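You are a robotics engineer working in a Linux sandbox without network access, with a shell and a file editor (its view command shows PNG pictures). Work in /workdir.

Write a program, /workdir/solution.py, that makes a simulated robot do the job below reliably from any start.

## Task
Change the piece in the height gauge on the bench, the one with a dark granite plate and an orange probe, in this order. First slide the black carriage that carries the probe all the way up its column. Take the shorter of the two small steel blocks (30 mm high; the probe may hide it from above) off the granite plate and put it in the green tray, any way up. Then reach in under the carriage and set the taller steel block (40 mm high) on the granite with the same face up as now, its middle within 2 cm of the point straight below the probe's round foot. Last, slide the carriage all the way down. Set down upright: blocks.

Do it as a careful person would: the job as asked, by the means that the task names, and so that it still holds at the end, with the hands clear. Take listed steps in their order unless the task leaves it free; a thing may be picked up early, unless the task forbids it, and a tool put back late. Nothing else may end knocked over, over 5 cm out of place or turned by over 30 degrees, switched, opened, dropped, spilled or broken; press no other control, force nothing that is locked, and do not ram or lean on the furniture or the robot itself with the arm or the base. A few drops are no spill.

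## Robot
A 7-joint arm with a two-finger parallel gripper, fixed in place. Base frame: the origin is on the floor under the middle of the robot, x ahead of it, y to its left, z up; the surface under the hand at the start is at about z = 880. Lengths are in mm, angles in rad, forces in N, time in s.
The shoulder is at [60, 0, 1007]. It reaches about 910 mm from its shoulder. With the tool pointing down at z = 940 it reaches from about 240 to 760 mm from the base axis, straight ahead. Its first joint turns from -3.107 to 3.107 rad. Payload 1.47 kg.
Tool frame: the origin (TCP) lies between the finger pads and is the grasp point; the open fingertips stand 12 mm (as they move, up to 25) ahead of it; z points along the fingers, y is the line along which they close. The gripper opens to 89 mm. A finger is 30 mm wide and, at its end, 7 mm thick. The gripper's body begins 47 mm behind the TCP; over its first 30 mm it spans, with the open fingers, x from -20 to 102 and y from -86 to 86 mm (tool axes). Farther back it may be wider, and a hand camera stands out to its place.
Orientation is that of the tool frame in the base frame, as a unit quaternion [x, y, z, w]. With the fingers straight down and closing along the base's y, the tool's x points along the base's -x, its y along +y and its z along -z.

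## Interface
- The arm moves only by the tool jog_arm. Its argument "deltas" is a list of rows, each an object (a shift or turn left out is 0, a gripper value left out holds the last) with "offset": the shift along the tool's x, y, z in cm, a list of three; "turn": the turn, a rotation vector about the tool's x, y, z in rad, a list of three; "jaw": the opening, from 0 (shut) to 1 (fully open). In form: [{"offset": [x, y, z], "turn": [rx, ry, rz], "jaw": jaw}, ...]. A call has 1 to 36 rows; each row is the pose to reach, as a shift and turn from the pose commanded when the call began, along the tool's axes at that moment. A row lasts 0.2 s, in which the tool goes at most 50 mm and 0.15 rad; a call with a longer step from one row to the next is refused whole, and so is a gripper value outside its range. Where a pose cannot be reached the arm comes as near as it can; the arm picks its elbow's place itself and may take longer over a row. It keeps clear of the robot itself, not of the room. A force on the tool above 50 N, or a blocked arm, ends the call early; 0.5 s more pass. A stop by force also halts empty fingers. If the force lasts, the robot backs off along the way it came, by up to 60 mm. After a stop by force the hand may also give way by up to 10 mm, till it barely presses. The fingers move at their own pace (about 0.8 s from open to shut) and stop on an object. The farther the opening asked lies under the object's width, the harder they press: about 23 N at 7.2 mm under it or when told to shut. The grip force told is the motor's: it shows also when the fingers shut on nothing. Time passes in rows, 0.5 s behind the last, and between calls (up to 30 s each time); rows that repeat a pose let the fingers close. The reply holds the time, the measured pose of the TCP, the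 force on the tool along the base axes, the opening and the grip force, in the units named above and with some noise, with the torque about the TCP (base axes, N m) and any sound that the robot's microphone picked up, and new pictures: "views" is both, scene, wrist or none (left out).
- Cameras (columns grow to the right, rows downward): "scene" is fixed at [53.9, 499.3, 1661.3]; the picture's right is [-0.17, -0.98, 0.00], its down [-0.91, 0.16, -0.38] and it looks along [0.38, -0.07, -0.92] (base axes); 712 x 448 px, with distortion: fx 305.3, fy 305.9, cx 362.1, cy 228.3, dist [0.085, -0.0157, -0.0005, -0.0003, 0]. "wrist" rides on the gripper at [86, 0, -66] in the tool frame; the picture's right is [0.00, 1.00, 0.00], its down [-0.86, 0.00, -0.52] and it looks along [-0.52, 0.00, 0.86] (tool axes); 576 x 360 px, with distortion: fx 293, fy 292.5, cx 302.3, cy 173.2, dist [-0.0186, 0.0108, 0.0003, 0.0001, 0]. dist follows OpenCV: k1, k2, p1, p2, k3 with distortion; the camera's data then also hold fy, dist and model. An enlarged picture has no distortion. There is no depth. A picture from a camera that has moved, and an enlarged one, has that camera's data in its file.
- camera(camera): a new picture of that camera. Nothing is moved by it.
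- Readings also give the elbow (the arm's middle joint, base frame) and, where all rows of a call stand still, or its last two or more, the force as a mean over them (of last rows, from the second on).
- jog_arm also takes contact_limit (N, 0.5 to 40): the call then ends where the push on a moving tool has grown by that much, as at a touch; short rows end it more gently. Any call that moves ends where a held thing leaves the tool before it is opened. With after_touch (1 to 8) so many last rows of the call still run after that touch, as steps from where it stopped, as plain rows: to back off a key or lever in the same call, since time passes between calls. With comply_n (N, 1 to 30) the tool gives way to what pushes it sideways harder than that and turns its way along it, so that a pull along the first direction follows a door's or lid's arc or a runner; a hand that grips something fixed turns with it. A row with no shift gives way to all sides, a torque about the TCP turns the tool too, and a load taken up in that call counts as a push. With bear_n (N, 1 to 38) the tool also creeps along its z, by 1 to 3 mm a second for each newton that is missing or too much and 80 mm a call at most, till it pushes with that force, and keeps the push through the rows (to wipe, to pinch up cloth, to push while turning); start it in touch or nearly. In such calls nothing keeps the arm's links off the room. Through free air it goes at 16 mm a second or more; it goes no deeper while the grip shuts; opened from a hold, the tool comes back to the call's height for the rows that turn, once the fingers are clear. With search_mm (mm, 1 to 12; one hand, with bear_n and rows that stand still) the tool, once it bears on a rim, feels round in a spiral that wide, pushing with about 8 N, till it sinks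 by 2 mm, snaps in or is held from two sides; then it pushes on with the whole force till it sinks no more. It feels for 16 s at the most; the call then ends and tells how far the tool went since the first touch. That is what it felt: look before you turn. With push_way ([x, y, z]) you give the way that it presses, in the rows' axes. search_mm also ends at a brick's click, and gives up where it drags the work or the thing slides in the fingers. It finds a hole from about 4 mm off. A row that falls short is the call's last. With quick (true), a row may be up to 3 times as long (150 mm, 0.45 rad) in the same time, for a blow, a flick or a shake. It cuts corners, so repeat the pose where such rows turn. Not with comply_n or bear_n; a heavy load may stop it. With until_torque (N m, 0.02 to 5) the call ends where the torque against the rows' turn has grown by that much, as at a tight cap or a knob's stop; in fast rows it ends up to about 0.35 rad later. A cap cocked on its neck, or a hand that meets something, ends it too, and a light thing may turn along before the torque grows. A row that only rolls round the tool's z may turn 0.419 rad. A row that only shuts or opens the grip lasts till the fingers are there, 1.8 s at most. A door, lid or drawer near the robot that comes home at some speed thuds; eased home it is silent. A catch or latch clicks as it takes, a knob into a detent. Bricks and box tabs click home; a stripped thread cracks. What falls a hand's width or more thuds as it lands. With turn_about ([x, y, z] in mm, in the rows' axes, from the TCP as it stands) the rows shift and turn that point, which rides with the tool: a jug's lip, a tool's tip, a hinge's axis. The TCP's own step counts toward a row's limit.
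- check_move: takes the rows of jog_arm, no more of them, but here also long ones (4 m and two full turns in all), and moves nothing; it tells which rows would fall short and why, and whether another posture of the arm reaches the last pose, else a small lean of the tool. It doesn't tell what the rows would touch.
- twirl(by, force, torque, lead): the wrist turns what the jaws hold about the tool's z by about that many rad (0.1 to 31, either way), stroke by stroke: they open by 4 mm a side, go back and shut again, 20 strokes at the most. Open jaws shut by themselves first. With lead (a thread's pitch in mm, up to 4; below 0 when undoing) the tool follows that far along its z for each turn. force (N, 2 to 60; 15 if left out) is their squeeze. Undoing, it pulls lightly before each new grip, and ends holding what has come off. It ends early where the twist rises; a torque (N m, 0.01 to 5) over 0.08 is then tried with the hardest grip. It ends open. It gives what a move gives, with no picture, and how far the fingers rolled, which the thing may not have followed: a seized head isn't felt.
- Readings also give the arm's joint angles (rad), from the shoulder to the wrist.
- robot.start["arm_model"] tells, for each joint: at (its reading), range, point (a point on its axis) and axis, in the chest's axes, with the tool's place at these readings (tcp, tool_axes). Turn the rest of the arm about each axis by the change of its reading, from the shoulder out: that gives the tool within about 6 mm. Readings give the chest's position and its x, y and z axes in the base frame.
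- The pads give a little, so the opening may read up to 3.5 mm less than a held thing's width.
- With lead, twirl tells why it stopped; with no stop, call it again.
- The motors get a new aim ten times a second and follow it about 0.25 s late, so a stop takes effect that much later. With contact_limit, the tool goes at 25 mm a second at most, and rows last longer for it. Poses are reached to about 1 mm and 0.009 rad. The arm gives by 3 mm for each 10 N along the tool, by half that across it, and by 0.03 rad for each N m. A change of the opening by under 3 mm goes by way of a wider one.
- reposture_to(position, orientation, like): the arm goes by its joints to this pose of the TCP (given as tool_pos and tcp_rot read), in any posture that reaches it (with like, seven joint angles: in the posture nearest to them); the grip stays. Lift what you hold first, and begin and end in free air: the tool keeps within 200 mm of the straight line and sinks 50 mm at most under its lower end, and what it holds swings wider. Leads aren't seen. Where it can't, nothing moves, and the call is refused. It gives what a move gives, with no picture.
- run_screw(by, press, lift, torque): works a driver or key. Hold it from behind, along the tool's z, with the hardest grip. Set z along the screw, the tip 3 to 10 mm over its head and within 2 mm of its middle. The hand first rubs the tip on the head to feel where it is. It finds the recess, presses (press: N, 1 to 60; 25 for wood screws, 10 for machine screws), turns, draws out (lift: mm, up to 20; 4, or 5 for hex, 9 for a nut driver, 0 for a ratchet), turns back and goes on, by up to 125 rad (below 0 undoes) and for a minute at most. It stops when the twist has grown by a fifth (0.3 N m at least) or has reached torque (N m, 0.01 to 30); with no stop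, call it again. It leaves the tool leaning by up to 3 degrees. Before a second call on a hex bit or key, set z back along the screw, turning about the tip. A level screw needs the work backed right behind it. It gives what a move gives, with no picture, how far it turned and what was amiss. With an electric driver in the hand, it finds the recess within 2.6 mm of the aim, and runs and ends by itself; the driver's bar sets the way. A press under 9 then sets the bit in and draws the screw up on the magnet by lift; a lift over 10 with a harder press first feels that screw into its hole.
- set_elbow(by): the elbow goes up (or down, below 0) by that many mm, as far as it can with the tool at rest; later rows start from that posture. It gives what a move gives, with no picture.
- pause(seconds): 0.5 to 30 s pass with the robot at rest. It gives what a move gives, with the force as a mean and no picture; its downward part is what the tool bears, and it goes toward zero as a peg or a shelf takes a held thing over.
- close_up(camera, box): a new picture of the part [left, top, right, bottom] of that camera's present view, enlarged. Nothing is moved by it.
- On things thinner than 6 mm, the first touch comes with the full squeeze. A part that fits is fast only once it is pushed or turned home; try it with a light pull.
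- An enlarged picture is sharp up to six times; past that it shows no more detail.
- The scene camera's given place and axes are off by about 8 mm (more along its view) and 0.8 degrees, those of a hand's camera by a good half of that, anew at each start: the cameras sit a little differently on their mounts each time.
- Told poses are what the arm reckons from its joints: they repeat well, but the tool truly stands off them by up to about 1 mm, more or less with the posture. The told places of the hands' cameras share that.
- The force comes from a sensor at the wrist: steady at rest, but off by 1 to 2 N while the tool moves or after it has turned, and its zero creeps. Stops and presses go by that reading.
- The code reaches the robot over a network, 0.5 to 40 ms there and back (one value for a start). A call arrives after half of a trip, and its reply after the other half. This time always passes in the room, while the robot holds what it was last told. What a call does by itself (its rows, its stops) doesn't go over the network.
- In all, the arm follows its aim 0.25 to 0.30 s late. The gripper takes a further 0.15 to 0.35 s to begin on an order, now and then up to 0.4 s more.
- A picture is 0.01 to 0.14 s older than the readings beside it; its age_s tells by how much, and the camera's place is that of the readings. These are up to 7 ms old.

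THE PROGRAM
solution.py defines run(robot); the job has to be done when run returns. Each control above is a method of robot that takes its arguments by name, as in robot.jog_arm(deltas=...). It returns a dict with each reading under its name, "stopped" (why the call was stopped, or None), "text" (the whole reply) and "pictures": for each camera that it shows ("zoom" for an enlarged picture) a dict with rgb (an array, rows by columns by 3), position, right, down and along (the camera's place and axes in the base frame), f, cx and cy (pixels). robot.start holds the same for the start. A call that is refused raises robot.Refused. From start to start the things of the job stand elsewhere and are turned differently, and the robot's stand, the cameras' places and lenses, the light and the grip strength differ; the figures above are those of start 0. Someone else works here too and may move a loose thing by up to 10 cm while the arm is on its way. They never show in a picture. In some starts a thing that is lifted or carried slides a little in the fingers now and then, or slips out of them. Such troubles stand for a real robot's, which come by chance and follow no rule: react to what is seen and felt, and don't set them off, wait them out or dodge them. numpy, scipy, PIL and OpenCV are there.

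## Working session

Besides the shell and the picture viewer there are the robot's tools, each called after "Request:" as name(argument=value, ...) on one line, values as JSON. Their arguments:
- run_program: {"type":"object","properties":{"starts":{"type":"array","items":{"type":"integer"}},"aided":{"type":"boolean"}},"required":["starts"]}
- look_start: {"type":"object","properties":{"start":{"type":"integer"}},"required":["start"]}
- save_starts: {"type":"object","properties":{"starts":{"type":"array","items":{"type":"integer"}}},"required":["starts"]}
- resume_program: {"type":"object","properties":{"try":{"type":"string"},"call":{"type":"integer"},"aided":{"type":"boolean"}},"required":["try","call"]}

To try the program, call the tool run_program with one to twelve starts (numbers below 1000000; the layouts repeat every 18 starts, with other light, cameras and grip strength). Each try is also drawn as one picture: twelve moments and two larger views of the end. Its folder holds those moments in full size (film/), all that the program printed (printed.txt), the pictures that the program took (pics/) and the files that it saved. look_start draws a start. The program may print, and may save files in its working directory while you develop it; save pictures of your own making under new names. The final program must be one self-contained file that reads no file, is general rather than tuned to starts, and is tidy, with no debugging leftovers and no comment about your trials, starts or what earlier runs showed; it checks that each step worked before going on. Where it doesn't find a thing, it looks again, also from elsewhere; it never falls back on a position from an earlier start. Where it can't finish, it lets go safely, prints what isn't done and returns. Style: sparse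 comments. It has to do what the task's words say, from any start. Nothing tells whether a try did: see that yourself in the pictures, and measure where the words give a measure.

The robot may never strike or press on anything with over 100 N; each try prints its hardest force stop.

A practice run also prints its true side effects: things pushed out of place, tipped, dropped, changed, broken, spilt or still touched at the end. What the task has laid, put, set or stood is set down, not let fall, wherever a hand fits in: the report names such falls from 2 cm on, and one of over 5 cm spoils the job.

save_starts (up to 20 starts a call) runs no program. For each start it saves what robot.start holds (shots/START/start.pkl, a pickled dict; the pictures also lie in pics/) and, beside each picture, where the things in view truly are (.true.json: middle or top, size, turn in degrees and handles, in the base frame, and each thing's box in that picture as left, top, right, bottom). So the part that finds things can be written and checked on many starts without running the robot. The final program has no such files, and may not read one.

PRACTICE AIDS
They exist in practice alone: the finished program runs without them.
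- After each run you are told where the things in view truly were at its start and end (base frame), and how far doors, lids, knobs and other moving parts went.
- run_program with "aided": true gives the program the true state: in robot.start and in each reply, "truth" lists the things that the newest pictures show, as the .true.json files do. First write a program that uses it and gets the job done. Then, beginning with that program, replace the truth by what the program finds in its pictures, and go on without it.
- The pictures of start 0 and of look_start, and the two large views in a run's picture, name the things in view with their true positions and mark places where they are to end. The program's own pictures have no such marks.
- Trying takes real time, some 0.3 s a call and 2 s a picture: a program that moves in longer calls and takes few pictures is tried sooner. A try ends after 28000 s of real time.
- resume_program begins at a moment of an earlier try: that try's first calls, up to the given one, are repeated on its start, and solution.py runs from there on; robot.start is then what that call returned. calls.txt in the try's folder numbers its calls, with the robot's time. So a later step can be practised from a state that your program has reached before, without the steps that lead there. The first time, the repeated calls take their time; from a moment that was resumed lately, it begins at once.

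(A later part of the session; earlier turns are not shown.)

```bash
cd /workdir/dev && cat p_job.py
```

```text
# ---------------------------------------------------------------- the job

class Job:
    def __init__(self, robot):
        self.robot = robot
        self.arm = Arm(robot)
        self.mount = np.zeros(6)
        self.gauge = self.lift = self.tray = None
        self.places = {}  # where each block, SHORT or TALL, was last
        self.kind = TALL  # the block being worked on
        self.holding = self.doubted = None
        self.fallen = False

    @property
    def bench(self):
        return self.gauge.foot[2] - PLATE_HEIGHT

    # -- moving clear of things

    def distances(self, points, both_blocks=False):
        if self.gauge is None:
            return points[:, 2] - BENCH_Z
        gaps = [distance_to(gauge_solids(self.lift), self.gauge.local(points))]
        if self.tray:
            gaps.append(distance_to(tray_solids(), self.tray.local(points)))
        gaps += [distance_to([post(0, 0, 25, 0, 42)], points - foot)
                 for kind, foot in self.places.items() if both_blocks or kind != self.kind]
        return np.min(gaps, axis=0)

    def clearance(self, poses, opening=FULL_OPENING, both_blocks=False):
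        hand, least = hand_points(opening), np.inf
        for pos, rot in poses:
            least = min(least, self.distances(pos + hand @ rot.T, both_blocks).min())
            if least < 0:
                break
        return least

    def in_sight(self, pose, foot):
        """Whether nothing known stands between the hand camera and a block at foot."""
        eye = pose[0] + pose[1] @ CAMERA_PLACE
        ends = foot + np.vstack([ring(12, 10, 4), ring(20, 40, 6)])
        parts = np.linspace(0.02, 1, 50)[:, None, None]
        return self.distances((ends + (eye - ends) * parts).reshape(-1, 3)).min() > 1

    def effort(self, pose):
        """How far the wrist has to spin to a pose, and how near its end stop that is."""
        spin = self.arm.coordinates(*pose)[5]
        return abs(spin + self.arm.joints[4] + self.arm.joints[6]) + 5 * max(0.0, abs(spin) - 2.2)

    def travel(self, pos, rot):
        """Goes to a pose in free air, drawing back and up on the way as far as is needed."""
        arm = self.arm
        ends = [(arm.pos, arm.rot), (pos, rot)]
        margin = min(18, self.clearance(ends, arm.opening, both_blocks=True) - 2)

        def drawn_back(at, axes, back, inward, up):
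            out = (at - arm.shoulder) * [1, 1, 0]
            inward = np.clip(np.linalg.norm(out) - 420, 0, inward)
            return at - axes[:, 2] * back - unit(out) * inward + UP * np.clip(1230 - at[2], 0, up), axes

        for detour in ((0, 0, 0), (20, 20, 10), (0, 60, 20), (30, 80, 40), (0, 130, 50),
                       (40, 150, 100), (0, 0, 120), (0, 220, 160)):
            first, last = (drawn_back(*end, *detour) for end in ends)
            path = arm.arc(first, last)
            if any(detour):
                path = between(ends[0], first, 30) + path + between(last, ends[1], 30)
            if (self.clearance(path, arm.opening, both_blocks=True) >= margin
                    and all(arm.reaches(*pose, bend=0.5) for pose in path[3:-3:4])):
                break
        else:
            raise Failed("no clear way for the hand")
        DBG("travel", detour, margin)
        self.must(arm.follow(path))
        if arm.elbow[2] < arm.shoulder[2] + 130:
            DBG("elbow", arm.elbow)
            arm.note(self.robot.set_elbow(by=120), arm.rot)
        arm.settle(pos, rot)

    @staticmethod
    def must(stopped):
        if stopped:
            raise Failed(f"a move ended early ({stopped})")

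    # -- looking

    def look(self):
        # Pictures lag behind the readings, so the arm has to be at rest.
        self.arm.note(self.robot.pause(seconds=0.5), self.arm.rot)
        picture = self.robot.camera(camera="wrist")["pictures"]["wrist"]
        DBG_PIC("w", picture, self)
        return View(picture, self.mount, self.arm)

    def look_closer(self, view, point):
        """An enlarged picture of a point that the hand camera's present view shows."""
        half = np.clip(50 * view.focal[1] / view.depth(point), 40, 120) * view.extent / view.extent[1]
        middle = np.clip(view.pixels(point), half, view.extent - half)
        box = np.r_[middle - half, middle + half].astype(int).tolist()
        picture = self.robot.close_up(camera="wrist", box=box)["pictures"]["zoom"]
        DBG_PIC("z", picture, self)
        return View(picture, self.mount, self.arm)

    def overview(self):
        return View(self.robot.camera(camera="scene")["pictures"]["scene"])

    def survey(self, azimuth, tilts=(0.35, 0.75)):
        """Views of the bench all round the robot, beginning at an azimuth."""
        for tilt, turn in product(tilts, (0, -0.5, 0.5, 1.0, -1.0, -1.6, 1.6, 2.2, -2.2)):
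            if abs(azimuth + turn) < 2.0:
                pos = self.arm.shoulder * [1, 1, 0] + level(azimuth + turn) * 400 + UP * (BENCH_Z + 340)
                self.travel(pos, tool_axes(azimuth + turn, tilt, np.pi))
                yield self.look()

    def views_of(self, foot, distance, count=2, wanted=lambda sight: True):
        """Views of a place from different sides, the handiest first."""
        outward, hand, used = bearing(foot - self.arm.shoulder), hand_points(FULL_OPENING), []
        poses = [(tilt * (3 + abs(turn)),
                  camera_pose(foot + UP * 15, tool_axes(outward + turn, tilt, roll), distance))
                 for turn, tilt, roll in product((0, -0.5, 0.5, -1.5, 1.5), (0.1, 0.3, 0.55),
                                                 np.radians(np.arange(-180, 180, 30)))]
        for _ in range(count):
            for _, pose in sorted(poses, key=lambda item: item[0] + self.effort(item[1])):
                sight = pose[1] @ CAMERA_AXES[:, 2]
                if (wanted(sight) and all(sight @ other < 0.8 for other in used)
                        and pose[0][2] + (hand @ pose[1][2]).min() > self.bench + 110
                        and self.in_sight(pose, foot) and self.clearance([pose]) > 20
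                        and self.arm.reaches(*pose, bend=0.9)):
                    used.append(sight)
                    self.travel(*pose)
                    yield self.look()
                    break

    def find_gauge(self):
        """Finds the gauge by its probe and measures it, and the hand camera, from three sides."""
        for view in chain([self.overview()], self.survey(0.0, tilts=(1.1,))):
            for _, probe in probe_sightings(view)[:2]:
                for distance in (470, 430):
                    if self.measure_gauge(probe, distance):
                        return
        raise Failed("the height gauge was not found")

    def measure_gauge(self, probe, distance):
        rough = Thing(np.r_[probe[:2], BENCH_Z + PLATE_HEIGHT], bearing(probe))
        poses = [camera_pose(rough.world(aim), tool_axes(rough.yaw, tilt, roll), distance)
                 for aim, tilt, roll in (((-75, -70, 10), 0.55, np.pi / 2),
                                         ((-60, 0, 45), 1.02, np.pi),
                                         ((-75, 70, 10), 0.55, -np.pi / 2))]
        views = []
        for pose in poses if self.arm.joints[6] < 0 else poses[::-1]:
            if self.arm.reaches(*pose):
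                self.travel(*pose)
                views.append(self.look())
        score, gauge, lift = search_gauge(views, probe)
        DBG("rough gauge", score, gauge, lift)
        found = calibrate(views, gauge) if score > 0.25 else None
        if found is None:
            return False
        mount, gauge.foot[2] = found
        score, gauge, lift = fit_gauge(views, gauge, lift, (6.0, 3.0, 1.5))
        DBG("GAUGE", score, gauge, lift)
        if score > 0.35:
            self.mount, self.gauge, self.lift = mount, gauge, lift
            self.places[SHORT] = gauge.foot
        return self.gauge is not None

    def find_tray(self):
        share, tray = fit_tray(self.overview(), self.bench)
        near = tray if share > 0.3 else self.tray
        close = self.views_of(near.foot, 380) if near else ()
        for view in chain(close, self.survey(bearing(self.gauge.foot))):
            share, tray = fit_tray(view, self.bench)
            DBG("TRAY", share, tray)
            if share > 0.47:
                self.tray = tray
                return
        raise Failed("the green tray was not found")

    def beyond_plate(self, points):
        """How far outside the granite's edge points lie."""
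        x, y, _ = self.gauge.local(points).T
        return np.maximum(np.maximum(PLATE_FRONT - x, x - PLATE_BACK), np.abs(y) - PLATE_HALF)

    def beyond_tray(self, points):
        return np.abs(self.tray.local(points)[..., :2]).max(-1) - TRAY[0] / 2

    def ground(self, points):
        return (self.bench + PLATE_HEIGHT * (self.beyond_plate(points) < 0)
                + TRAY_FLOOR * (self.beyond_tray(points) < 0))

    def resting_places(self, near, reach, perched):
        """A grid of the places round a point where the block could stand, or be caught on an edge."""
        feet = near + lattice((-reach, -reach, 0), (reach, reach, 0), 3.0 if reach < 200 else 4.0)
        plate, tray = self.beyond_plate(feet), self.beyond_tray(feet)
        if perched:
            feet[:, 2] = self.gauge.foot[2] - 20
            free = (np.abs(plate - 15) < 20) | (np.abs(tray + 5) < 35)
        else:
            feet[:, 2] = self.ground(feet)
            free = (plate < 0) | (tray < -15) | ((plate > 11) & (tray > 3) & (plate + tray > 27))
        other = self.places[SHORT if self.kind == TALL else TALL]
        free &= np.linalg.norm((feet - other)[:, :2], axis=1) > 28
        return feet[free & (np.linalg.norm(feet - self.arm.shoulder, axis=1) < 880)]

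    def identify(self, view, guess, perched):
        """Measures what looks like the block from two sides; None if it is something else."""
        views = [self.look_closer(view, guess.middle)]
        fits = best_first(perched_fits(views, guess.foot, guess.size) if perched
                          else standing_fits(views[0], guess.foot, SHORT + TALL))
        if not fits or fits[0][0] < 0.65:
            DBG("rejected", fits[:1])
            return None
        first = unit(guess.middle - view.place)
        others = chain.from_iterable(
            self.views_of(guess.foot + UP * hidden, 260, 1, lambda sight: sight @ first < alike)
            for alike, hidden in ((0.75, 0), (0.88, 0), (0.85, 20), (0.92, 40)))
        other = next(others, None)
        if other is None:
            return None
        views.append(self.look_closer(other, guess.middle))
        if perched:
            fits = best_first(perched_fits(views, guess.foot, guess.size))
            DBG("PERCHED", len(views), [(round(float(s), 2), b) for s, b in fits[:3]])
            return fits[0][1] if fits[0][0] > 0.62 else None
        expected = self.kind if self.fallen else self.kind[:1]
        fits = best_first((score + 0.08 * (block.size in expected), block) for score, block
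                          in agreed_fits(fits, standing_fits(views[-1], guess.foot, SHORT + TALL)))
        DBG("BLOCK", *fits[0], len(views), [round(max([s for s, b in fits if b.size == size], default=0), 2) for size in SHORT + TALL])
        return fits[0][1] if fits and fits[0][0] > 0.68 and fits[0][1].size in self.kind else None

    def spot_block(self, view, near, reach, perched=False):
        feet, tried = self.resting_places(near, reach, perched), []
        slants = SLANTS if perched else (0.0,)
        for score, guess in search_blocks(view, feet, self.kind[0], 2.0, 10, slants):
            if score < 0.45 or len(tried) == 3:
                break
            if all(np.linalg.norm(guess.foot - other) > 15 for other in tried):
                tried.append(guess.foot)
                DBG("candidate", score, guess)
                if np.linalg.norm(view.tool_pos - self.arm.pos) > 2:
                    self.travel(view.tool_pos, view.tool_rot)
                block = self.identify(view, guess, perched)
                if block:
                    return block
        return None

    def block_sightings(self):
        """Looks from here, then round where the block should be, then all over the bench."""
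        arm, near = self.arm, self.places.get(self.kind)
        if near is not None:
            seen = (near - arm.pos) @ arm.rot - CAMERA_PLACE
            if (np.linalg.norm(seen) < 280 and unit(seen) @ CAMERA_AXES[:, 2] > 0.92
                    and self.in_sight((arm.pos, arm.rot), near)):
                yield self.spot_block(self.look(), near, 60)
            for index, view in enumerate(self.views_of(near, 260, 3)):
                yield self.spot_block(view, near, 150)
                if index:
                    yield self.spot_block(view, near, 120, perched=True)
        azimuth = bearing(self.gauge.foot - arm.shoulder)
        azimuth += 0.45 * np.sign(azimuth - bearing(self.tray.foot - arm.shoulder))
        for view in self.survey(azimuth):
            yield self.spot_block(view, arm.shoulder, 880)

    def find_block(self, kind):
        self.kind = kind
        block = next(filter(None, self.block_sightings()), None)
        if block is None:
            raise Failed("the block was not found")
        self.places[kind] = block.foot
        return block

    def right_way_up(self, block):
        """Whether the label on the tall block reads upright; None if it was not seen."""
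        normals = [level(block.yaw + side * np.pi / 2) for side in (-1, 1)]
        normals.sort(key=lambda normal: normal @ self.arm.rot @ CAMERA_AXES[:, 2])
        for facing, normal in product((0.45, 0.65), normals):
            for view in self.views_of(block.foot, 220, 1, lambda sight: -sight @ normal > facing):
                close = self.look_closer(view, block.middle)
                upright, inverted = label_match(close, fit_block([close], block, (1, 0.5))[1], normal)
                DBG("LABEL", facing, upright, inverted)
                if max(upright, inverted) > 0.45 and abs(upright - inverted) > 0.12:
                    return bool(upright > inverted)
        return None

    # -- the carriage

    def read_carriage(self):
        lifts = np.arange(-8, TRAVEL + 8, 0.5)
        states = np.array([[*self.gauge.foot, self.gauge.yaw, lift] for lift in lifts])
        scores = gauge_score([self.look()], states, 2.0, plate_share=0.0)
        DBG("CARRIAGE", lifts[scores.argmax()], scores.max())
        if scores.max() < 0.25:
            raise Failed("the carriage was not seen")
        self.lift = lifts[scores.argmax()]

    def slide_carriage(self, goal):
        """Takes the carriage by its handle to an end stop, and sees that it stays there."""
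        arm = self.arm
        rot = tool_axes(self.gauge.yaw, np.radians(58), np.pi / 2)
        way = UP if goal else -UP

        def at_handle(lift, short_by=8.0, back=0.0):
            handle = self.gauge.world([COLUMN_X - back, HANDLE_Y, lift + HANDLE_Z])
< truncated lines 302-304 >
...t_handle(self.lift, 90, 90))
        self.read_carriage()
        arm.grip(52)
        self.must(arm.through([at_handle(self.lift, 55)]))
        arm.settle(*at_handle(self.lift, 55))
        home, lift = False, self.lift
        if not arm.through([at_handle(lift)], 5, contact_limit=8):
            arm.grip(0)
            start = arm.pos
            if 12 < arm.opening < 23:
                end = start + UP * (goal - lift)
                if abs(goal - lift) > 8:
                    arm.through([(end - way * 6, rot)], 4, contact_limit=25)
                sliding = arm.force
                home = (arm.through([(end + way * 12, rot)], 1, contact_limit=10)
                        or (sliding - arm.force) @ way > 4)
            lift += arm.pos[2] - start[2]
            arm.grip(52)
        self.must(arm.through([(arm.pos - rot[:, 2] * 50, rot), at_handle(lift, 90, 90)], 20))
        arm.grip(FULL_OPENING)
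        self.read_carriage()
        if not home or abs(self.lift - goal) > 4.5:
            raise Failed("the carriage is not at its end stop")

    # -- the blocks

    def plan_grasp(self, block, goal=None):
        """The best grasp that has room at the block and, given a goal under the probe, there too."""
        options, slanted = [], abs(block.slant) > 0.15
        for side in (0, 2) if slanted else range(4):
            turn, width = side * np.pi / 2, block.size[1 - side % 2]
            upright = Grasp(turn, 0.0, 0, 29, width)
            pose = upright.pose(block)
            cost = (0.1 * width + 0.25 * self.effort(pose)
                    + 2 * (not self.in_sight(upright.way_out(*pose)[1], block.foot)))
            along_wall = wrap(self.gauge.yaw - block.yaw, np.pi / 2)
            for skew, behind, height, spare in product((0, along_wall), (0, 4, -4, 9, -9, 17, -17),
                                                       (29, 38, 45), (24, 13)):
                if goal is None and height < block.size[2] + 10 + 6 * slanted:
                    options.append((cost + abs(behind) / 6 + height / 6 - spare / 10 + 12 * abs(skew),
                                    Grasp(turn + skew, 0.0, behind, height,
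                                          width + spare + 30 * abs(skew))))
            for skew, behind in product((0, 0.2, -0.2, 0.4, -0.4), (13, 16, 20, 24, 28, 32)):
                aside = abs(wrap(block.yaw + turn + skew - bearing(block.foot - self.arm.shoulder)))
                if aside < 1.3 and self.beyond_plate(block.foot) < -20:
                    options.append((20 + behind / 6 + 2 * aside ** 2 + 8 * abs(skew),
                                    Grasp(turn + skew, REACH_TILT, behind, REACH_HEIGHT,
                                          width + 24 + 30 * abs(skew))))
        places = [block] if goal is None else [replace(block, foot=goal), block]
        options = [(cost + risk, margin, grasp) for cost, grasp in options
                   for margin, risk in ((7.0, 0), (4.5, 4), (2.0, 25), (-1.0, 50))]
        for _, margin, grasp in sorted(options, key=lambda option: option[0]):
            if all(self.fits(grasp, place, margin) for place in places):
                DBG("GRASP", grasp, margin)
                return grasp
        return None

    def plan_tip(self, block):
        """A grasp for tipping the tall block to the left, end over end, if it lies right for that."""
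        for side in range(4) if block.size == TALL[0] else (0, 2):
            length, width = block.size[side % 2], block.size[1 - side % 2]
            grasp = Grasp(side * np.pi / 2, REACH_TILT, REACH_HEIGHT - length / 2, REACH_HEIGHT,
                          width + 24)
            if (abs(wrap(block.yaw + grasp.turn - self.gauge.yaw - np.pi / 2)) < 0.8
                    and self.fits(grasp, block, 7) and self.fits(grasp.tipped(block), block, 7)):
                DBG("TIP", grasp)
                return grasp
        return None

    def fits(self, grasp, block, margin):
        pose = grasp.pose(block)
        entry, hover = grasp.way_out(*pose)
        return (self.clearance([pose], grasp.opening) > margin
                and self.clearance(between(pose, entry, 15), grasp.opening) > margin
                and self.clearance([hover]) > margin
                and self.arm.reaches(*pose) and self.arm.reaches(*hover))

    def confirm(self, view, block, least_score, steps):
        """The block as a view shows it, or None the first time that it is missed in this place."""
        score, seen = fit_block([view], block, (1.5, 0.7), steps)
        DBG("CONFIRM", least_score, score, seen.foot - block.foot, np.degrees(seen.yaw - block.yaw))
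        if (score > least_score and np.linalg.norm(seen.foot - block.foot) < 8
                and abs(seen.yaw - block.yaw) < 0.2):
            return seen
        if self.doubted is not None and np.linalg.norm(self.doubted - block.foot) < 6:
            return block
        self.doubted = block.foot
        return None

    def pick_up(self, block, grasp):
        """Grips a block if it is still in place; returns it as last seen, or None."""
        arm = self.arm
        if grasp is None:
            raise Failed("the hand has no room at the block")
        self.travel(*grasp.way_out(*grasp.pose(block))[1])
        close = self.look_closer(self.look(), block.middle)
        seen = self.confirm(close, block, 0.45, (1, 1, 0, 0.05, 0))
        if seen is None:
            return None
        trust = 0.3 if grasp.tilt else 0.7
        block = replace(block, foot=block.foot + trust * (seen.foot - block.foot),
                        yaw=block.yaw + trust * (seen.yaw - block.yaw))
        pose = grasp.pose(block)
        entry, hover = grasp.way_out(*pose)
        arm.grip(grasp.opening)
        self.must(arm.through([entry], 20))
        arm.settle(*entry)
        if (self.confirm(self.look(), block, 0.25, (0.5, 0.5, 0.5, 0, 0))
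                and not arm.through([pose], 4, contact_limit=6)):
            arm.grip(0)
            if 25 < arm.opening < grasp.opening - 6:
                self.holding = grasp
                return block
            arm.grip(max(grasp.opening, arm.opening + 10))
        self.withdraw(entry, hover)
        return None

    def withdraw(self, entry, hover):
        arm = self.arm
        self.must(arm.follow(between((arm.pos, arm.rot), entry, 12) + between(entry, hover, 25)))
        arm.grip(FULL_OPENING)

    def set_down(self):
        """Lowers the held block until it rests and lets go; notes if it has slipped out instead."""
        arm, grasp = self.arm, self.holding
        foot = arm.pos - level(bearing(arm.rot[:, 0])) * grasp.behind
        foot[2] = self.ground(foot)
        if arm.opening > 20:
            rest = np.r_[arm.pos[:2], foot[2] + grasp.height]
            start, path = (arm.pos, arm.rot), []
            for above, step in ((36, 4.0), (9, 2.5), (-7, 1.3)):
                if start[0][2] > rest[2] + above:
                    path += between(start, (rest + UP * above, arm.rot), step)
                    start = path[-1]
            arm.follow(path, contact_limit=5)
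        else:
            back = self.places[self.kind] - foot
            foot += back * min(1.0, 70 / (np.linalg.norm(back) + 1))
            foot[2] = self.gauge.foot[2]
        self.fallen |= arm.opening < 20
        self.places[self.kind], self.holding = foot, None
        arm.grip(max(grasp.opening, arm.opening + 10))
        self.withdraw(*grasp.way_out(arm.pos, arm.rot))

    def carry_low(self, block, goal):
        """Carries a block in the leaning grip just over the granite, feeling its way."""
        grasp = self.holding
        (start, rot), (end, _) = grasp.pose(block), grasp.pose(replace(block, foot=goal))
        back = level(bearing(rot[:, 0]))
        ways = [[(start + back * out + UP * 4, rot), (end + back * into + UP * 4, rot), (end + UP * 3, rot)]
                for out, into in ((0, 0), (25, 0), (0, 25), (60, 0), (60, 50))]

        def room(way):
            path = between((start, rot), way[0], 10) + between(*way[:2], 10) + between(*way[1:], 10)
            middles = np.array([pos - start + block.foot + UP * 24 for pos, _ in path])
            return min(round(self.clearance(path, self.arm.opening)), 6,
                       self.distances(middles).min() - 22)

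        self.arm.through([(start + back * 2 + UP * 3, rot), *max(ways, key=room)], 5, contact_limit=12)

    def carry_over(self, block, goal, turn=0.0):
        """Carries a block held from above: low, but clear of edges even if it sags in the grip."""
        arm = self.arm
        pos, rot = self.holding.pose(Thing(goal, block.yaw + turn))
        low = (arm.pos + UP * 12, arm.rot)
        way = [low] + arm.arc(low, (np.r_[pos[:2], low[0][2]], rot))
        if abs(self.ground(arm.pos) - self.ground(goal)) > 1 or block.slant:
            points = np.array([pose[0] for pose in way])
            free = np.minimum(self.beyond_plate(points), self.beyond_tray(points)) > 50
            rise = max(0, free.argmin() - 1)
            height = (self.gauge.foot[2] + finger_reach(arm.opening) + block.size[2] - 5
                      + 20 * abs(block.slant))
            high = [(np.r_[pos[:2], height], rot) for pos, rot in way[rise:]]
            way = way[:rise + 1] + between(way[rise], high[0], 22) + high
        return arm.through(way, 40)

    def tip_over(self, block):
        """Turns the held block forward by a quarter turn, its lowest edge just over the granite."""
        grasp = self.holding
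        pos, rot = grasp.pose(block)
        ahead, half = level(block.yaw + grasp.turn), grasp.height - grasp.behind
        edge, poses = block.foot + ahead * half, []
        for part in np.linspace(0, 1, 18):
            turn = turned(np.cross(UP, ahead) * part * np.pi / 2)
            pivot = edge + UP * 6 - ahead * part * (half + block.size[2] / 2)
            poses.append((pivot + turn @ (pos - edge), turn @ rot))
        self.holding = grasp.tipped(block)
        self.arm.through(poses, contact_limit=15)

    def over_tray(self):
        """Whether there is tray all round below the hand."""
        view, arm = self.look(), self.arm
        around = ring(85, 0, 24)
        around = around[(around[:, 0] > 0) | (np.abs(around[:, 1]) > 45)] @ arm.rot.T + arm.pos
        points = np.vstack([around * [1, 1, 0] + UP * (self.bench + z) for z in (TRAY_FLOOR, TRAY[2])])
        green = view.pick(view.coloured(*GREEN), view.pixels(points[view.shows(points)]))
        DBG("over tray", green.sum(), len(green))
        return (~green).sum() < 2

    def to_stage(self, block):
        """Brings the held block to the open granite, turned to suit the next grasp."""
        grasp, stage = self.holding, self.gauge.world(STAGE)
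        if grasp.tilt:
            self.carry_low(block, stage)
            return
        if block.size[2] == TALL[0][2]:
            heading, period = bearing(self.gauge.foot - self.arm.shoulder) - 0.45, np.pi / 2
        else:
            heading, period = self.gauge.yaw + np.pi / 2, np.pi

        def cost(turn):
            there = Thing(stage, block.yaw + turn)
            return abs(turn) + self.effort(grasp.pose(there)) + 20 * (not self.fits(grasp, there, 7))

        turns = wrap(heading - block.yaw, period) + np.array([-1, 0, 1]) * period
        self.carry_over(block, stage, min(turns, key=cost))

    def remove_short_block(self):
        for attempt in range(10):
            block = self.find_block(SHORT)
            in_tray = self.beyond_tray(block.foot) < -18 and block.foot[2] < self.bench + 20
            # A block that fell into the tray is set down afresh where the fingers have room.
            grasp = None if in_tray and (attempt > 5 or not self.fallen) else self.plan_grasp(block)
            self.fallen = False
            if in_tray and grasp is None:
                return
            block = self.pick_up(block, grasp)
            if block is None:
                continue
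            tray_moved = False
            if grasp.tilt:
                self.to_stage(block)
            elif not (self.carry_over(block, self.tray.foot) or in_tray or self.over_tray()):
                tray_moved = True
                self.carry_over(block, self.gauge.world(STAGE))
            self.set_down()
            if tray_moved or self.fallen:
                self.find_tray()
        raise Failed("the short block would not go into the tray")

    def insert_tall_block(self):
        spot, toppled = self.gauge.foot, self.fallen
        for attempt in range(16):
            block = self.find_block(TALL)
            DBG("TALL at", self.gauge.local(block.foot), self.fallen)
            staged = np.linalg.norm(block.foot - self.gauge.world(STAGE)) < 40
            if block.size != TALL[0] or block.slant:
                self.fallen = toppled = True
            elif self.fallen and staged:
                upright = self.right_way_up(block)
                self.fallen = toppled = toppled if upright is None else not upright
            direct = None
            if not self.fallen and self.beyond_plate(block.foot) < 0:
                if np.linalg.norm(block.foot - spot) < (8 if attempt < 5 else 13):
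                    return
                direct = self.plan_grasp(block, spot)
            tipping = self.plan_tip(block) if self.fallen and staged else None
            block = self.pick_up(block, direct or tipping or self.plan_grasp(block))
            if block is None:
                continue
            if direct:
                self.carry_low(block, spot)
            elif tipping:
                self.tip_over(block)
            else:
                self.to_stage(block)
            self.set_down()
        raise Failed("the tall block would not go under the probe")

    def free_hand(self):
        if self.holding:
            self.set_down()
        elif self.arm.opening < FULL_OPENING - 5:
            self.arm.grip(FULL_OPENING)


def run(robot):
    job = Job(robot)
    steps = [("find the gauge", job.find_gauge),
             ("find the tray", job.find_tray),
             ("find the tall block", lambda: job.find_block(TALL)),
             ("slide the carriage up", lambda: job.slide_carriage(TRAVEL)),
             ("put the short block in the tray", job.remove_short_block),
             ("set the tall block under the probe", job.insert_tall_block),
             ("slide the carriage down", lambda: job.slide_carriage(0.0))]
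    for index, (name, step) in enumerate(steps):
        for _ in range(3):
            try:
                DBG("STEP", name)
                step()
                break
            except (Failed, robot.Refused) as trouble:
                print(f"Could not {name}: {trouble}")
                with suppress(Failed, robot.Refused):
                    job.free_hand()
        else:
            print("Not done:", "; ".join(name for name, _ in steps[index:]))
            return
    print("Done: short block in the tray, tall block under the probe, carriage down.")
```

```bash
cd /workdir/dev && cat p_see.py; cat build.py x_drop.py ev.sh
```

```text
# ---------------------------------------------------------------- pictures

class View:
    """A picture freed of distortion, with its camera."""

    def __init__(self, picture, mount=np.zeros(6), arm=None):
        self.focal = np.array([picture["f"], picture.get("fy", picture["f"])])
        self.centre = np.array([picture["cx"], picture["cy"]]) - 0.5
        self.rgb = np.ascontiguousarray(picture["rgb"])
        self.extent = np.array(self.rgb.shape[1::-1])
        if picture.get("dist") is not None:
            lens = np.vstack([np.column_stack([np.diag(self.focal), self.centre]), UP])
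            maps = cv2.initUndistortRectifyMap(lens, np.array(picture["dist"], float), None, lens,
                                               self.rgb.shape[1::-1], cv2.CV_32FC1)
            self.rgb = cv2.remap(self.rgb, *maps, cv2.INTER_CUBIC, borderMode=cv2.BORDER_REPLICATE)
        self.told_place = np.array(picture["position"], float)
        self.told_axes = np.column_stack([picture[key] for key in ("right", "down", "along")])
        self.remount(mount)
        covered = np.zeros(self.rgb.shape[:2], np.uint8)
        if arm is not None:
            self.tool_pos, self.tool_rot, self.opening = arm.pos, arm.measured_rot, arm.opening
            for low, high in finger_boxes(arm.opening):
                spots = self.pixels(arm.pos + lattice(low, high, 100) @ self.tool_rot.T)
                cv2.fillConvexPoly(covered, cv2.convexHull(spots.astype(np.int32)), 1)
        self.clear = cv2.distanceTransform(1 - covered, cv2.DIST_L2, 3) > 0.02 * self.focal[0]
        self.clear[[0, -1]] = self.clear[:, [0, -1]] = False
        self.edge_fields = {}

    def remount(self, mount):
        self.place = self.told_place + self.told_axes @ mount[:3]
        self.axes = self.told_axes @ turned(mount[3:])

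    def depth(self, points):
        return (points - self.place) @ self.axes[:, 2]

    def pixels(self, points):
        seen = (points - self.place) @ self.axes
        return seen[..., :2] / np.maximum(seen[..., 2:], 5.0) * self.focal + self.centre

    def rays(self, pixels):
        flat = (pixels - self.centre) / self.focal
        return flat @ self.axes[:, :2].T + self.axes[:, 2]

    def on_level(self, pixels, height):
        rays = self.rays(pixels)
        return self.place + rays * (height - self.place[2]) / np.minimum(rays[..., 2:], -1e-3)

    def pick(self, image, pixels):
        column, row = np.moveaxis(np.clip(np.rint(pixels), 0, self.extent - 1).astype(int), -1, 0)
        return image[row, column]

    def shows(self, points):
        return self.pick(self.clear, self.pixels(points)) & (self.depth(points) > 30)

    def coloured(self, hues, saturation):
        rgb = cv2.GaussianBlur(self.rgb, (0, 0), 0.7).astype(np.float32)
        grey = rgb[(rgb.min(2) > 0.7 * rgb.max(2)) & (rgb.max(2) > 50) & (rgb.max(2) < 245)]
        if len(grey) > 20000:
            rgb *= grey.mean() / grey.mean(0)
        hue, sat, value = cv2.split(cv2.cvtColor(rgb, cv2.COLOR_RGB2HSV))
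        return (hue > hues[0]) & (hue < hues[1]) & (sat > saturation) & (sat * value > 18)

    def edges(self, blur):
        """Edge strength from 0 to 1 at twice the gradient's angle, spread over blur pixels."""
        if not self.edge_fields:
            image = np.sqrt(self.rgb.astype(np.float32) + 10)
            image = cv2.GaussianBlur(image, (0, 0), 1.0) - cv2.GaussianBlur(image, (0, 0), 6.0)
            dy, dx = np.gradient(image, axis=(0, 1))
            field = np.dstack([(dx * dx - dy * dy).sum(2), (2 * dx * dy).sum(2)])
            energy = (dx * dx + dy * dy).sum(2)
            around = cv2.GaussianBlur(energy, (0, 0), 3.0)
            grain = np.percentile(around, 15) + 1e-5
            self.edge_fields[0] = field / (0.5 * energy + 1.5 * around + 2 * grain)[..., None]
        blur = max(0.5, round(2 * blur) / 2)
        if blur not in self.edge_fields:
            spread = cv2.GaussianBlur(self.edge_fields[0], (0, 0), blur)
            self.edge_fields[blur] = spread * np.float32(np.hypot(1, blur / 1.5))
        return self.edge_fields[blur]

    def edge_support(self, starts, ends, slack, samples, of_hand=False):
        """For lines in space: how well edges follow each, its length and the share in view."""
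        first, last = self.pixels(starts).astype(np.float32), self.pixels(ends).astype(np.float32)
        field = self.edges(slack * self.focal[0] / max(np.median(self.depth(starts)), 80))
        dx, dy = np.moveaxis(last - first, -1, 0)
        square = dx * dx + dy * dy + 1e-6
        total, seen = 0.0, 0.0
        for part in (np.arange(samples, dtype=np.float32) + 0.5) / samples:
            spots = first + (last - first) * part
            shown = self.pick(self.clear, spots) | of_hand
            total = total + cv2.remap(field, spots, None, cv2.INTER_LINEAR) * shown[..., None]
            seen = seen + shown
        support = (total[..., 0] * (dy * dy - dx * dx) - total[..., 1] * 2 * dx * dy) / square
        return support / np.maximum(seen, 1), np.sqrt(square), seen / samples


def best_first(fits):
    return sorted(fits, key=lambda fit: -fit[0])


def climb(score, start, steps, slacks):
    """Pattern search for the best score(candidates, slack), with steps that shrink with slack."""
    best = np.array(start, float)
    pattern = lattice(-np.sign(steps), np.sign(steps), 1) * steps
    for slack in slacks:
        for scale in (slack, slack / 3):
            for _ in range(12):
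                scores = score(best + pattern * scale, slack)
                if scores.max() <= scores[len(pattern) // 2]:
                    break
                best = best + pattern[scores.argmax()] * scale
    return best, scores.max()


BOX_CORNERS = np.array([[x, y, z] for z in (0, 1)
                        for x, y in ((0.5, -0.5), (0.5, 0.5), (-0.5, 0.5), (-0.5, -0.5))])
BOX_EDGES = np.array([(k + a, (k + step) % 4 + b)
                      for a, b, step in ((4, 4, 1), (0, 0, 1), (0, 4, 0)) for k in range(4)])
SLANTS = np.radians(np.arange(-45, 46, 15))


def box_score(views, poses, size, slack, samples=10):
    """How well the pictures show the near edges of a box at each pose (x, y, z, yaw, slant)."""
    axes = Rotation.from_euler("ZY", poses[:, 3:]).as_matrix()
    middles = poses[:, None, :3] + UP * size[2] / 2
    shape = (BOX_CORNERS - UP / 2) * size
    corners = middles + shape @ axes.transpose(0, 2, 1)
    starts, ends = corners[:, BOX_EDGES[:, 0]], corners[:, BOX_EDGES[:, 1]]
    halfway = shape[BOX_EDGES].mean(1)
    total = 0.0
    for view in views:
        visible = ((view.place - middles) @ axes * halfway > halfway ** 2).any(2)
        support, length, seen = view.edge_support(starts, ends, slack, samples)
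        weight = np.minimum(length * view.depth(middles) / view.focal[0], 20) * visible
        support = 1 - np.exp(-4 * np.maximum(support, -0.1))
        total = total + ((support * weight * seen).sum(1)
                         / np.maximum((weight * seen).sum(1), 0.9 * weight.sum(1) + 1))
    return total / len(views)


def fit_block(views, guess, slacks, steps=(1, 1, 0, 0.05, 0)):
    """The block near a guess, with its score."""
    pose, score = climb(lambda poses, slack: box_score(views, poses, guess.size, slack),
                        [*guess.foot, guess.yaw, guess.slant], np.array(steps), slacks)
    return score, Thing(pose[:3], pose[3], guess.size, pose[4])


def search_blocks(view, feet, size, slack, count, slants=(0.0,)):
    """The likeliest places among feet for a block in one picture, the best first."""
    feet = feet[view.shows(feet + UP * size[2] / 2)]
    if not len(feet):
        return []
    turns = list(product(np.arange(0, np.pi, np.pi / 15), slants))
    scores = np.vstack([np.column_stack([
        box_score([view], np.hstack([part, np.tile(turn, (len(part), 1))]), size, slack, 4)
        for turn in turns]) for part in np.array_split(feet, len(feet) // 4000 + 1)])
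    found, best = [], scores.max(1)
    while len(found) < count and best.max() > 0.2:
        k = best.argmax()
        yaw, slant = turns[scores[k].argmax()]
        found.append(best_first(fit_block([view], Thing(feet[k], yaw + turn, size, slant),
                                          (slack, slack / 2)) for turn in (0, np.pi / 2))[0])
        best[np.linalg.norm(feet - feet[k], axis=1) < 5 * slack] = -1
    return best_first(found)


def standing_fits(view, foot, sizes):
    feet = foot + lattice((-15, -15, 0), (15, 15, 0), 1.5)
    return best_first(fit for size in sizes for fit in search_blocks(view, feet, size, 1.0, 3))


def agreed_fits(fits, others):
    """Fits from two views, paired and scored down by how much they differ."""
    for (score, a), (other_score, b) in product(fits, others):
        if a.size == b.size:
            turn = wrap(b.yaw - a.yaw, np.pi / 2 if a.size[0] == a.size[1] else np.pi)
            yield ((score + other_score - abs(turn)) / 2 - np.linalg.norm(a.foot - b.foot) / 50,
                   Thing((a.foot + b.foot) / 2, a.yaw + turn / 2, a.size))


def perched_fits(views, foot, size):
    """Fits in two views for a block at any height and slant."""
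    feet = foot + lattice((-16, -16, 0), (16, 16, 0), 2)
    for sides in sorted(set(permutations(size))):
        for _, guess in search_blocks(views[0], feet, sides, 1.5, 2, SLANTS):
            along = guess.foot + np.outer(np.arange(-40, 60), unit(guess.middle - views[0].place))
            poses = np.hstack([along, np.tile([guess.yaw, guess.slant], (len(along), 1))])
            guess.foot = along[box_score(views, poses, sides, 1.5).argmax()]
            yield fit_block(views, guess, (1.5, 0.8), (1, 1, 1, 0.05, 0.05))


def label_match(view, block, normal):
    """How well a side of the tall block shows its size label, upright and upside down."""
    flat = lattice((-7, -14), (7, 14), 0.2).reshape(71, -1, 2)
    face = block.middle + normal * block.size[1] / 2 + flat @ [-UP, np.cross(UP, normal)]
    seen = cv2.remap(view.rgb.mean(2, dtype=np.float32), view.pixels(face).astype(np.float32), None,
                     cv2.INTER_CUBIC)
    ink = np.zeros((40, 116), np.float32)
    for sign, left, width, height in (("4", 7, 17, 23), ("0", 26, 15, 23),
                                      ("m", 54, 24, 17), ("m", 84, 24, 17)):
        drawn = cv2.putText(np.zeros((150, 150), np.uint8), sign, (5, 120),
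                            cv2.FONT_HERSHEY_SIMPLEX, 4, 255, 12)
        x, y, w, h = cv2.boundingRect(drawn)
        ink[32 - height:32, left:left + width] = cv2.resize(drawn[y:y + h, x:x + w], (width, height),
                                                            interpolation=cv2.INTER_AREA)
    seen, ink = (cv2.GaussianBlur(image, (0, 0), 1.5) - cv2.GaussianBlur(image, (0, 0), 6)
                 for image in (seen, ink))
    return np.array([cv2.matchTemplate(seen, -way, cv2.TM_CCOEFF_NORMED).max()
                     for way in (ink, ink[::-1, ::-1])])


def ring(radius, height, count=16):
    angles = np.linspace(0, 2 * np.pi, count + 1)
    return np.column_stack([radius * np.cos(angles), radius * np.sin(angles), 0 * angles + height])


def probe_sightings(view):
    """Orange patches shaped like the probe, as (likeness, middle), the best first."""
    mask = view.coloured(*ORANGE).astype(np.uint8)
    count, labels, stats, middles = cv2.connectedComponentsWithStats(
        cv2.morphologyEx(mask, cv2.MORPH_OPEN, np.ones((3, 3), np.uint8)))
    half = (PROBE_HIGH - PROBE_LOW) / 2
    body = np.vstack([ring(PROBE_RADIUS, -half), ring(PROBE_RADIUS, half)])
    found = []
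    for k in range(1, count):
        middle = view.on_level(middles[k], BENCH_Z + PLATE_HEIGHT + TRAVEL / 2 + PROBE_LOW + half)
        if stats[k, cv2.CC_STAT_AREA] < 40 or not 350 < np.hypot(*middle[:2]) < 1000:
            continue
        outline = np.zeros_like(mask)
        cv2.fillConvexPoly(outline, cv2.convexHull(view.pixels(middle + body).astype(np.int32)), 1)
        patch, outline = labels == k, (outline > 0) & view.clear
        likeness = (patch & outline).sum() / (patch | outline).sum()
        if likeness > 0.35:
            found.append((likeness, middle))
    return best_first(found)


def placed(points, poses):
    """Points of a thing at each of the poses (x, y, z, yaw)."""
    cos, sin = np.cos(poses[:, 3:4]), np.sin(poses[:, 3:4])
    x, y, z = points.T
    return poses[:, None, :3] + np.stack([cos * x - sin * y, sin * x + cos * y, 0 * cos + z], -1)


def gauge_score(views, states, slack, plate_share=0.5):
    """How well the pictures show the gauge in each state (x, y, z, yaw, carriage height)."""
    plate = np.array([[PLATE_FRONT, -PLATE_HALF, 0], [PLATE_FRONT, PLATE_HALF, 0],
                      [PLATE_BACK, PLATE_HALF, 0], [PLATE_BACK, -PLATE_HALF, 0]])
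    plate -= 2 * np.sign(plate)  # the chamfer
    plate = np.stack([plate, np.roll(plate, 1, axis=0)])
    usual = np.median(states, axis=0)
    raised = states[:, :4] + states[:, 4:] * [0, 0, 1, 0]
    total = 0.0
    for view in views:
        eye = Thing(usual[:3] + UP * usual[4], usual[3]).local(view.place)
        lines = []
        for ends, radius in ((np.array([UP * PROBE_LOW, UP * PROBE_HIGH]), PROBE_RADIUS),
                             (np.array([[COLUMN_X, y, HANDLE_Z] for y in (35, 98)]), HANDLE_RADIUS)):
            side = unit(np.cross(ends[1] - ends[0], eye - ends[0])) * radius
            lines += [ends + side, ends - side]
        for height, near in ((PROBE_LOW, 1), (PROBE_HIGH, -1)):
            rim = ring(PROBE_RADIUS - 1, height)
            lines += [np.array([a, b]) for a, b in zip(rim, rim[1:])
                      if near * (a + b)[:2] @ eye[:2] > 0]
        for (starts, ends), poses, share in ((plate, states, plate_share),
                                             (np.stack(lines, 1), raised, 1 - plate_share)):
            support, length, seen = view.edge_support(placed(starts, poses), placed(ends, poses),
                                                      slack, 16)
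            total = total + share * (support * length * seen).sum(1) / ((length * seen).sum(1) + 20)
    return total / len(views)


def fit_gauge(views, gauge, lift, slacks):
    state, score = climb(lambda states, slack: gauge_score(views, states, slack),
                         [*gauge.foot, gauge.yaw, lift], np.array([1, 1, 0, 0.006, 1]), slacks)
    return score, Thing(state[:3], state[3]), state[4]


def search_gauge(views, near):
    """The gauge whose probe stands about here, with its score and its carriage's height."""
    across, aims = [], []
    for view in views:
        for _, middle in probe_sightings(view):
            if np.linalg.norm(middle - near) < 150:
                ray = unit(middle - view.place)
                across.append(np.eye(3) - np.outer(ray, ray))
                aims.append(across[-1] @ view.place)
                break
    if len(across) < 2:
        return 0.0, None, None
    probe = np.linalg.solve(sum(across), sum(aims))
    foot = np.r_[probe[:2], BENCH_Z + PLATE_HEIGHT]
    lift = probe[2] - foot[2] - (PROBE_LOW + PROBE_HIGH) / 2
    states = np.array([[*foot, yaw, lift] for yaw in np.radians(np.arange(-180, 180))])
    yaw = states[gauge_score(views, states, 8.0, plate_share=1.0).argmax(), 3]
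    return fit_gauge(views, Thing(foot, yaw), lift, (8.0,))


def finger_shift(views):
    """How far the fingertips appear from where they are, along the tool's axes."""
    def score(shifts, slack):
        total = 0.0
        for view in views:
            tip, half = finger_reach(view.opening), view.opening / 2 + 1.6
            lines = np.array([[(x0, side * y0, z0), (x1, side * y1, z1)] for side in (-1, 1)
                              for x0, y0, z0, x1, y1, z1 in (
                                  (11, half, tip, -11, half, tip),
                                  (-16, half, tip - 5, -16, half, tip - 22),
                                  (14.6, half + 1, tip - 1.3, 14.6, half + 5, tip - 1.3))])
            starts, ends = (view.tool_pos + (lines[:, k] + shifts[:, None]) @ view.tool_rot.T
                            for k in (0, 1))
            total = total + view.edge_support(starts, ends, slack, 10, of_hand=True)[0].mean(1)
        return total / len(views)

    shifts = lattice((-18, -18, -18), (18, 18, 18), 1.5)
    shift, support = climb(score, shifts[score(shifts, 0.8).argmax()], np.ones(3), (0.6, 0.2))
    DBG("fingers", shift, support)
    return shift if support > 0.2 else None


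def calibrate(views, gauge):
    """How the hand camera sits on its mount, and the granite's height, from its grain."""
    ground = gauge.world(lattice((PLATE_FRONT, -PLATE_HALF, 0), (PLATE_BACK, PLATE_HALF, 0), 1.0))
    ground = ground.reshape(int(PLATE_BACK - PLATE_FRONT) + 1, -1, 3)
    maps = []
    for view in views:
        spots = view.pixels(ground).astype(np.float32)
        flat = cv2.remap(np.log(view.rgb.mean(2, dtype=np.float32) + 10), spots, None, cv2.INTER_CUBIC)
        grain = cv2.GaussianBlur(flat, (0, 0), 1.3) - cv2.GaussianBlur(flat, (0, 0), 5)
        grain /= np.sqrt(cv2.GaussianBlur(grain * grain, (0, 0), 6)) + 1e-3
        maps.append(grain * view.shows(ground))
    half, reach, pairs = 18, 22, []
    for a, b in combinations(range(len(views)), 2):
        padded, matches = np.pad(maps[b], reach), []
        for i, j in lattice((26, 26), np.array(maps[a].shape) - 27, 24).astype(int):
            patch = maps[a][i - half:i + half + 1, j - half:j + half + 1]
            if not patch.all():
                continue
            fit = cv2.matchTemplate(padded[i - half:i + half + 2 * reach + 1,
                                           j - half:j + half + 2 * reach + 1],
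                                    patch, cv2.TM_CCOEFF_NORMED)
            row, column = np.unravel_index(fit.argmax(), fit.shape)
            if fit.max() > 0.6 and 0 < row < 2 * reach and 0 < column < 2 * reach:
                fine = [0.5 * (low - high) / (low - 2 * peak + high - 1e-9) for low, peak, high in
                        (fit[row - 1:row + 2, column], fit[row, column - 1:column + 2])]
                shift = turned(UP * gauge.yaw) @ [row - reach + fine[0], column - reach + fine[1], 0]
                matches.append((views[a].pixels(ground[i, j]), views[b].pixels(ground[i, j] + shift)))
        if len(matches) >= 8:
            pairs.append((views[a], views[b], *np.array(matches).transpose(1, 0, 2)))
    if len(pairs) < 2:
        return None
    first, shift = views[0], finger_shift(views)
    if shift is None:
        return None
    tips = np.array([[0, side * first.opening / 2, finger_reach(first.opening)] for side in (-1, 1)])
    tips = first.tool_pos + tips @ first.tool_rot.T
    tips_seen = first.pixels(tips + first.tool_rot @ shift)

    def misfit(state):
        for view in views:
            view.remount(state[:6])
        gaps = [(a.on_level(in_a, state[6]) - b.on_level(in_b, state[6]))[:, :2].ravel()
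                for a, b, in_a, in_b in pairs]
        tip_gaps = np.tile((first.pixels(tips) - tips_seen).ravel() / 3, 20)
        return np.concatenate([*gaps, tip_gaps, state[:3] / 4, state[3:6] / 0.008])

    result = least_squares(misfit, [0, 0, 0, 0, 0, 0, gauge.foot[2]], loss="soft_l1", f_scale=0.5,
                           x_scale=[1, 1, 1, 0.002, 0.002, 0.002, 1])
    error = np.median(np.abs(misfit(result.x)))
    DBG("calib", [len(p[2]) for p in pairs], result.x[:3], np.degrees(result.x[3:6]), result.x[6], error)
    return (result.x[:6], result.x[6]) if error < 1.0 else None


def fit_tray(view, bench):
    """The green tray in a picture, with the share of its outline that was seen."""
    mask = cv2.morphologyEx((view.coloured(*GREEN) & view.clear).astype(np.uint8),
                            cv2.MORPH_OPEN, np.ones((3, 3), np.uint8))
    corners = (BOX_CORNERS * TRAY) * np.where(BOX_CORNERS[:, 2:], 1.0, 0.95)
    inner = ndimage.binary_erosion(view.clear, iterations=3)
    best = (0.0, None)
    for contour in cv2.findContours(mask, cv2.RETR_EXTERNAL, cv2.CHAIN_APPROX_NONE)[0]:
        border = contour[:, 0].astype(float)
        spread = view.on_level(border, bench + TRAY[2])[:, :2].astype(np.float32)
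        middle, _, angle = cv2.minAreaRect(spread)
        border = border[view.pick(inner, border)]
        if cv2.contourArea(spread) < 15000 or np.hypot(*middle) > 950 or len(border) < 40:
            continue

        def outline(pose):
            spots = view.pixels(Thing(np.r_[pose[:2], bench], pose[2]).world(corners))
            return spots[cv2.convexHull(spots.astype(np.float32), returnPoints=False)[:, 0]]

        def misfit(pose):
            hull = outline(pose)
            normals = unit(np.roll(hull, -1, axis=0) - hull)[:, ::-1] * [1, -1]
            return ((border[:, None] - hull) * normals).sum(2).max(1)

        for turn in (0, 0.5, 1.0):
            pose = [*middle, np.radians(angle) + turn]
            for scale in (10, 2):
                pose = least_squares(misfit, pose, loss="cauchy", f_scale=scale,
                                     x_scale=[1, 1, 0.01], max_nfev=40).x
            round_it = np.abs(np.diff(outline(pose), axis=0, append=outline(pose)[:1])).max(1).sum()
            share = (np.abs(misfit(pose)) < 3).sum() / round_it
            if share > best[0]:
                best = (share, Thing(np.r_[pose[:2], bench], pose[2], TRAY))
    return best


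import sys,re
s=''.join(open(f'/workdir/dev/p_{n}.py').read() for n in 'head shape arm see job'.split())
if len(sys.argv)>1 and sys.argv[1]=='final': s=re.sub(r'(?m)^ *DBG.*\n','',s)
else:
    s+=open('/workdir/dev/dbg.py').read()
    for f in sys.argv[1:]: s+=open(f).read()
open('/workdir/solution.py','w').write(s)

_co = Job.carry_over; _done = set()
def _drop(self, block, goal, turn=0.0):
    if self.kind in _done: return _co(self, block, goal, turn)
    _done.add(self.kind); arm = self.arm
    rng = np.random.default_rng(int(self.robot.start["pictures"]["scene"]["rgb"].sum()) + len(_done))
    d = rng.uniform(3, 22) if self.kind == SHORT else rng.uniform(1, 14)
    pts = block.foot + np.linspace(0, 1, 400)[:, None] * (goal - block.foot)
    p = pts[np.abs(self.beyond_plate(pts) - d).argmin()]
    pos, rot = self.holding.pose(Thing(np.r_[p[:2], self.gauge.foot[2] + block.size[2] - 10], block.yaw + turn / 2))
    arm.through([(np.r_[arm.pos[:2], pos[2]], arm.rot), (pos, rot)], 25)
    DBG("TESTDROP", d, p); arm.grip(60); arm.grip(0)
    return "dropped"
Job.carry_over = _drop
#!/bin/bash
# usage: ev.sh run_prefix pattern
for d in /workdir/runs/$1*; do echo "== $(basename $d)"; grep -E "$2" $d/out.txt | sed 's/q \[[^]]*\]//; s/contact_limit/cl/; s/dict_values//; s/; the commanded.*//' | tr -s ' ' | cut -c1-${3:-150}; done
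```

```bash
cd /workdir/dev && sed -n 296,310p p_job.py; cat dbg.py lib.py t11.py; ls ../runs | tail -30
```

```text
        arm = self.arm
        rot = tool_axes(self.gauge.yaw, np.radians(58), np.pi / 2)
        way = UP if goal else -UP

        def at_handle(lift, short_by=8.0, back=0.0):
            handle = self.gauge.world([COLUMN_X - back, HANDLE_Y, lift + HANDLE_Z])
            return handle - rot[:, 2] * short_by, rot

        self.travel(*at_handle(self.lift, 90, 90))
        self.read_carriage()
        arm.grip(52)
        self.must(arm.through([at_handle(self.lift, 55)]))
        arm.settle(*at_handle(self.lift, 55))
        home, lift = False, self.lift
        if not arm.through([at_handle(lift)], 5, contact_limit=8):

import pickle, traceback, time as _t
np.set_printoptions(precision=2, suppress=True, linewidth=250, legacy='1.25')
_OUT, _LOG = [], []
Thing.__repr__ = lambda t: 'T(%.1f %.1f %.1f %.0fd %s%s)' % (*t.foot, np.degrees(t.yaw), 'x'.join('%d' % k for k in t.size), ' slant %.0f' % np.degrees(t.slant) if t.slant else '')
Grasp.__repr__ = lambda g: 'G(turn %.0f tilt %.0f b%d h%d o%d)' % (np.degrees(g.turn), np.degrees(g.tilt), g.behind, g.height, g.opening)
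def DBG(*a): _OUT.append(' '.join('%.2f' % x if isinstance(x, (float, np.floating)) else str(x) for x in a))
def DBG_PIC(n, p, job):
    _LOG.append((n, p, dict(mount=job.mount), job.arm.pos, job.arm.measured_rot, job.arm.opening)); DBG('pic', len(_LOG) - 1, n, 'cpu', _t.process_time())
_run = run
def run(robot):
    try: _run(robot)
    finally:
        pickle.dump(_LOG, open('log.pkl', 'wb')); open('out.txt', 'w').write('\n'.join(_OUT))
_note = Arm.note
_lc = Job.look_closer
def _look(self):
    self.arm.note(self.robot.pause(seconds=0.5), self.arm.rot)
    r = self.robot.camera(camera="wrist"); DBG_PIC("w", r["pictures"]["wrist"], self)
    t = r.get("truth")
    if t:
        t = t["things"] if isinstance(t, dict) else t
        b = [x for x in t if x["name"] == "setting block"]; _LOG[-1][2]["truth"] = b
        DBG("truth", [(x["centre"], x.get("yaw"), x.get("foot_top_z")) for x in b])
    return View(r["pictures"]["wrist"], self.mount, self.arm)
Job.look = _look
import types,pickle,time,glob,json,os
def DBG(*a): print('  ',*a)
for f in ('p_head.py','p_shape.py','p_arm.py','p_see.py','p_job.py'): exec(compile(open('/workdir/dev/'+f).read(),f,'exec'))
np.set_printoptions(precision=2,suppress=True,linewidth=200)
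def mkview(l,mount=np.zeros(6)):
    return View(l[1],mount,types.SimpleNamespace(pos=l[3],measured_rot=l[4],opening=l[5]))
def tthing(t): return Thing(np.r_[t['centre'][:2],t['foot_top_z'][0]],np.radians(t['yaw']),tuple(t['size']))
def diff(a,b,per=np.pi): return np.r_[a.foot-b.foot,np.degrees(wrap(a.yaw-b.yaw,per))]
import lib
from lib import *
lib.DBG=lambda *a:None
def mk(i):
    s=pickle.load(open(f'../shots/{i}/start.pkl','rb')); TT=json.load(open(f'../shots/{i}/pics/000_scene.true.json'))['things']; T={t['name']:t for t in TT}
    J=Job(types.SimpleNamespace(start=s)); J.gauge=G=Thing(np.array(T['probe spot']['top']),np.radians(T['probe spot']['yaw']+90)); J.lift=90; J.tray=tthing(T['parts tray'])
    sh,ta=[tthing(t) for t in TT if t['name']=='setting block']
    return J,G,sh,ta
if __name__=='__main__':
  for i in (2,3):
    J,G,sh,ta=mk(i); a=J.arm
    for side in range(4):
        aside=wrap(sh.yaw+side*np.pi/2-bearing(sh.foot-a.shoulder))
        if abs(aside)<1:
            g=Grasp(side*np.pi/2,REACH_TILT,13,33,59); p=g.pose(sh); e,h=g.way_out(*p)
            print(i,aside,np.degrees(wrap(sh.yaw-G.yaw)),J.clearance([p],59),J.clearance(between(p,e,15),59),J.clearance([h]),a.reaches(*p),a.reaches(*h),a.coordinates(*p))
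  J,G,sh,ta=mk(10); a=J.arm
  print(G.local(ta.foot),np.degrees(wrap(ta.yaw-G.yaw)),J.tray.local(ta.foot),np.degrees(wrap(ta.yaw-J.tray.yaw)))
  for side in range(4):
    for behind,height,spare,skew in product((0,9,-9,17,-17),(29,38,46),(13,),(0,)):
        g=Grasp(side*np.pi/2+skew,0,behind,height,ta.size[1-side%2]+spare); p=g.pose(ta)
        print(side,behind,height,round(J.clearance([p],g.opening),1),end=' | ')
    print()
  for i in range(18):
    if i in (4,16): continue
    J,G,sh,ta=mk(i); print(i,G.local(ta.foot).round(),round(np.degrees(wrap(ta.yaw-G.yaw))),round(J.beyond_plate(ta.foot)),round(J.beyond_tray(ta.foot)), np.hypot(*(ta.foot-J.arm.shoulder)[:2]).round(), np.hypot(*(G.foot-J.arm.shoulder)[:2]).round(), np.hypot(*(J.tray.foot-J.arm.shoulder)[:2]).round())
002_start12
003_start12
004_start11
005_start1
005_start17
005_start5
005_start6
006_start1
006_start11
006_start12
006_start5
007_start0
007_start10
007_start17
007_start2
007_start3
007_start5
007_start7
007_start9
008_start13
008_start14
008_start15
008_start6
008_start7
008_start8
009_start14
009_start20
009_start35
009_start7
```

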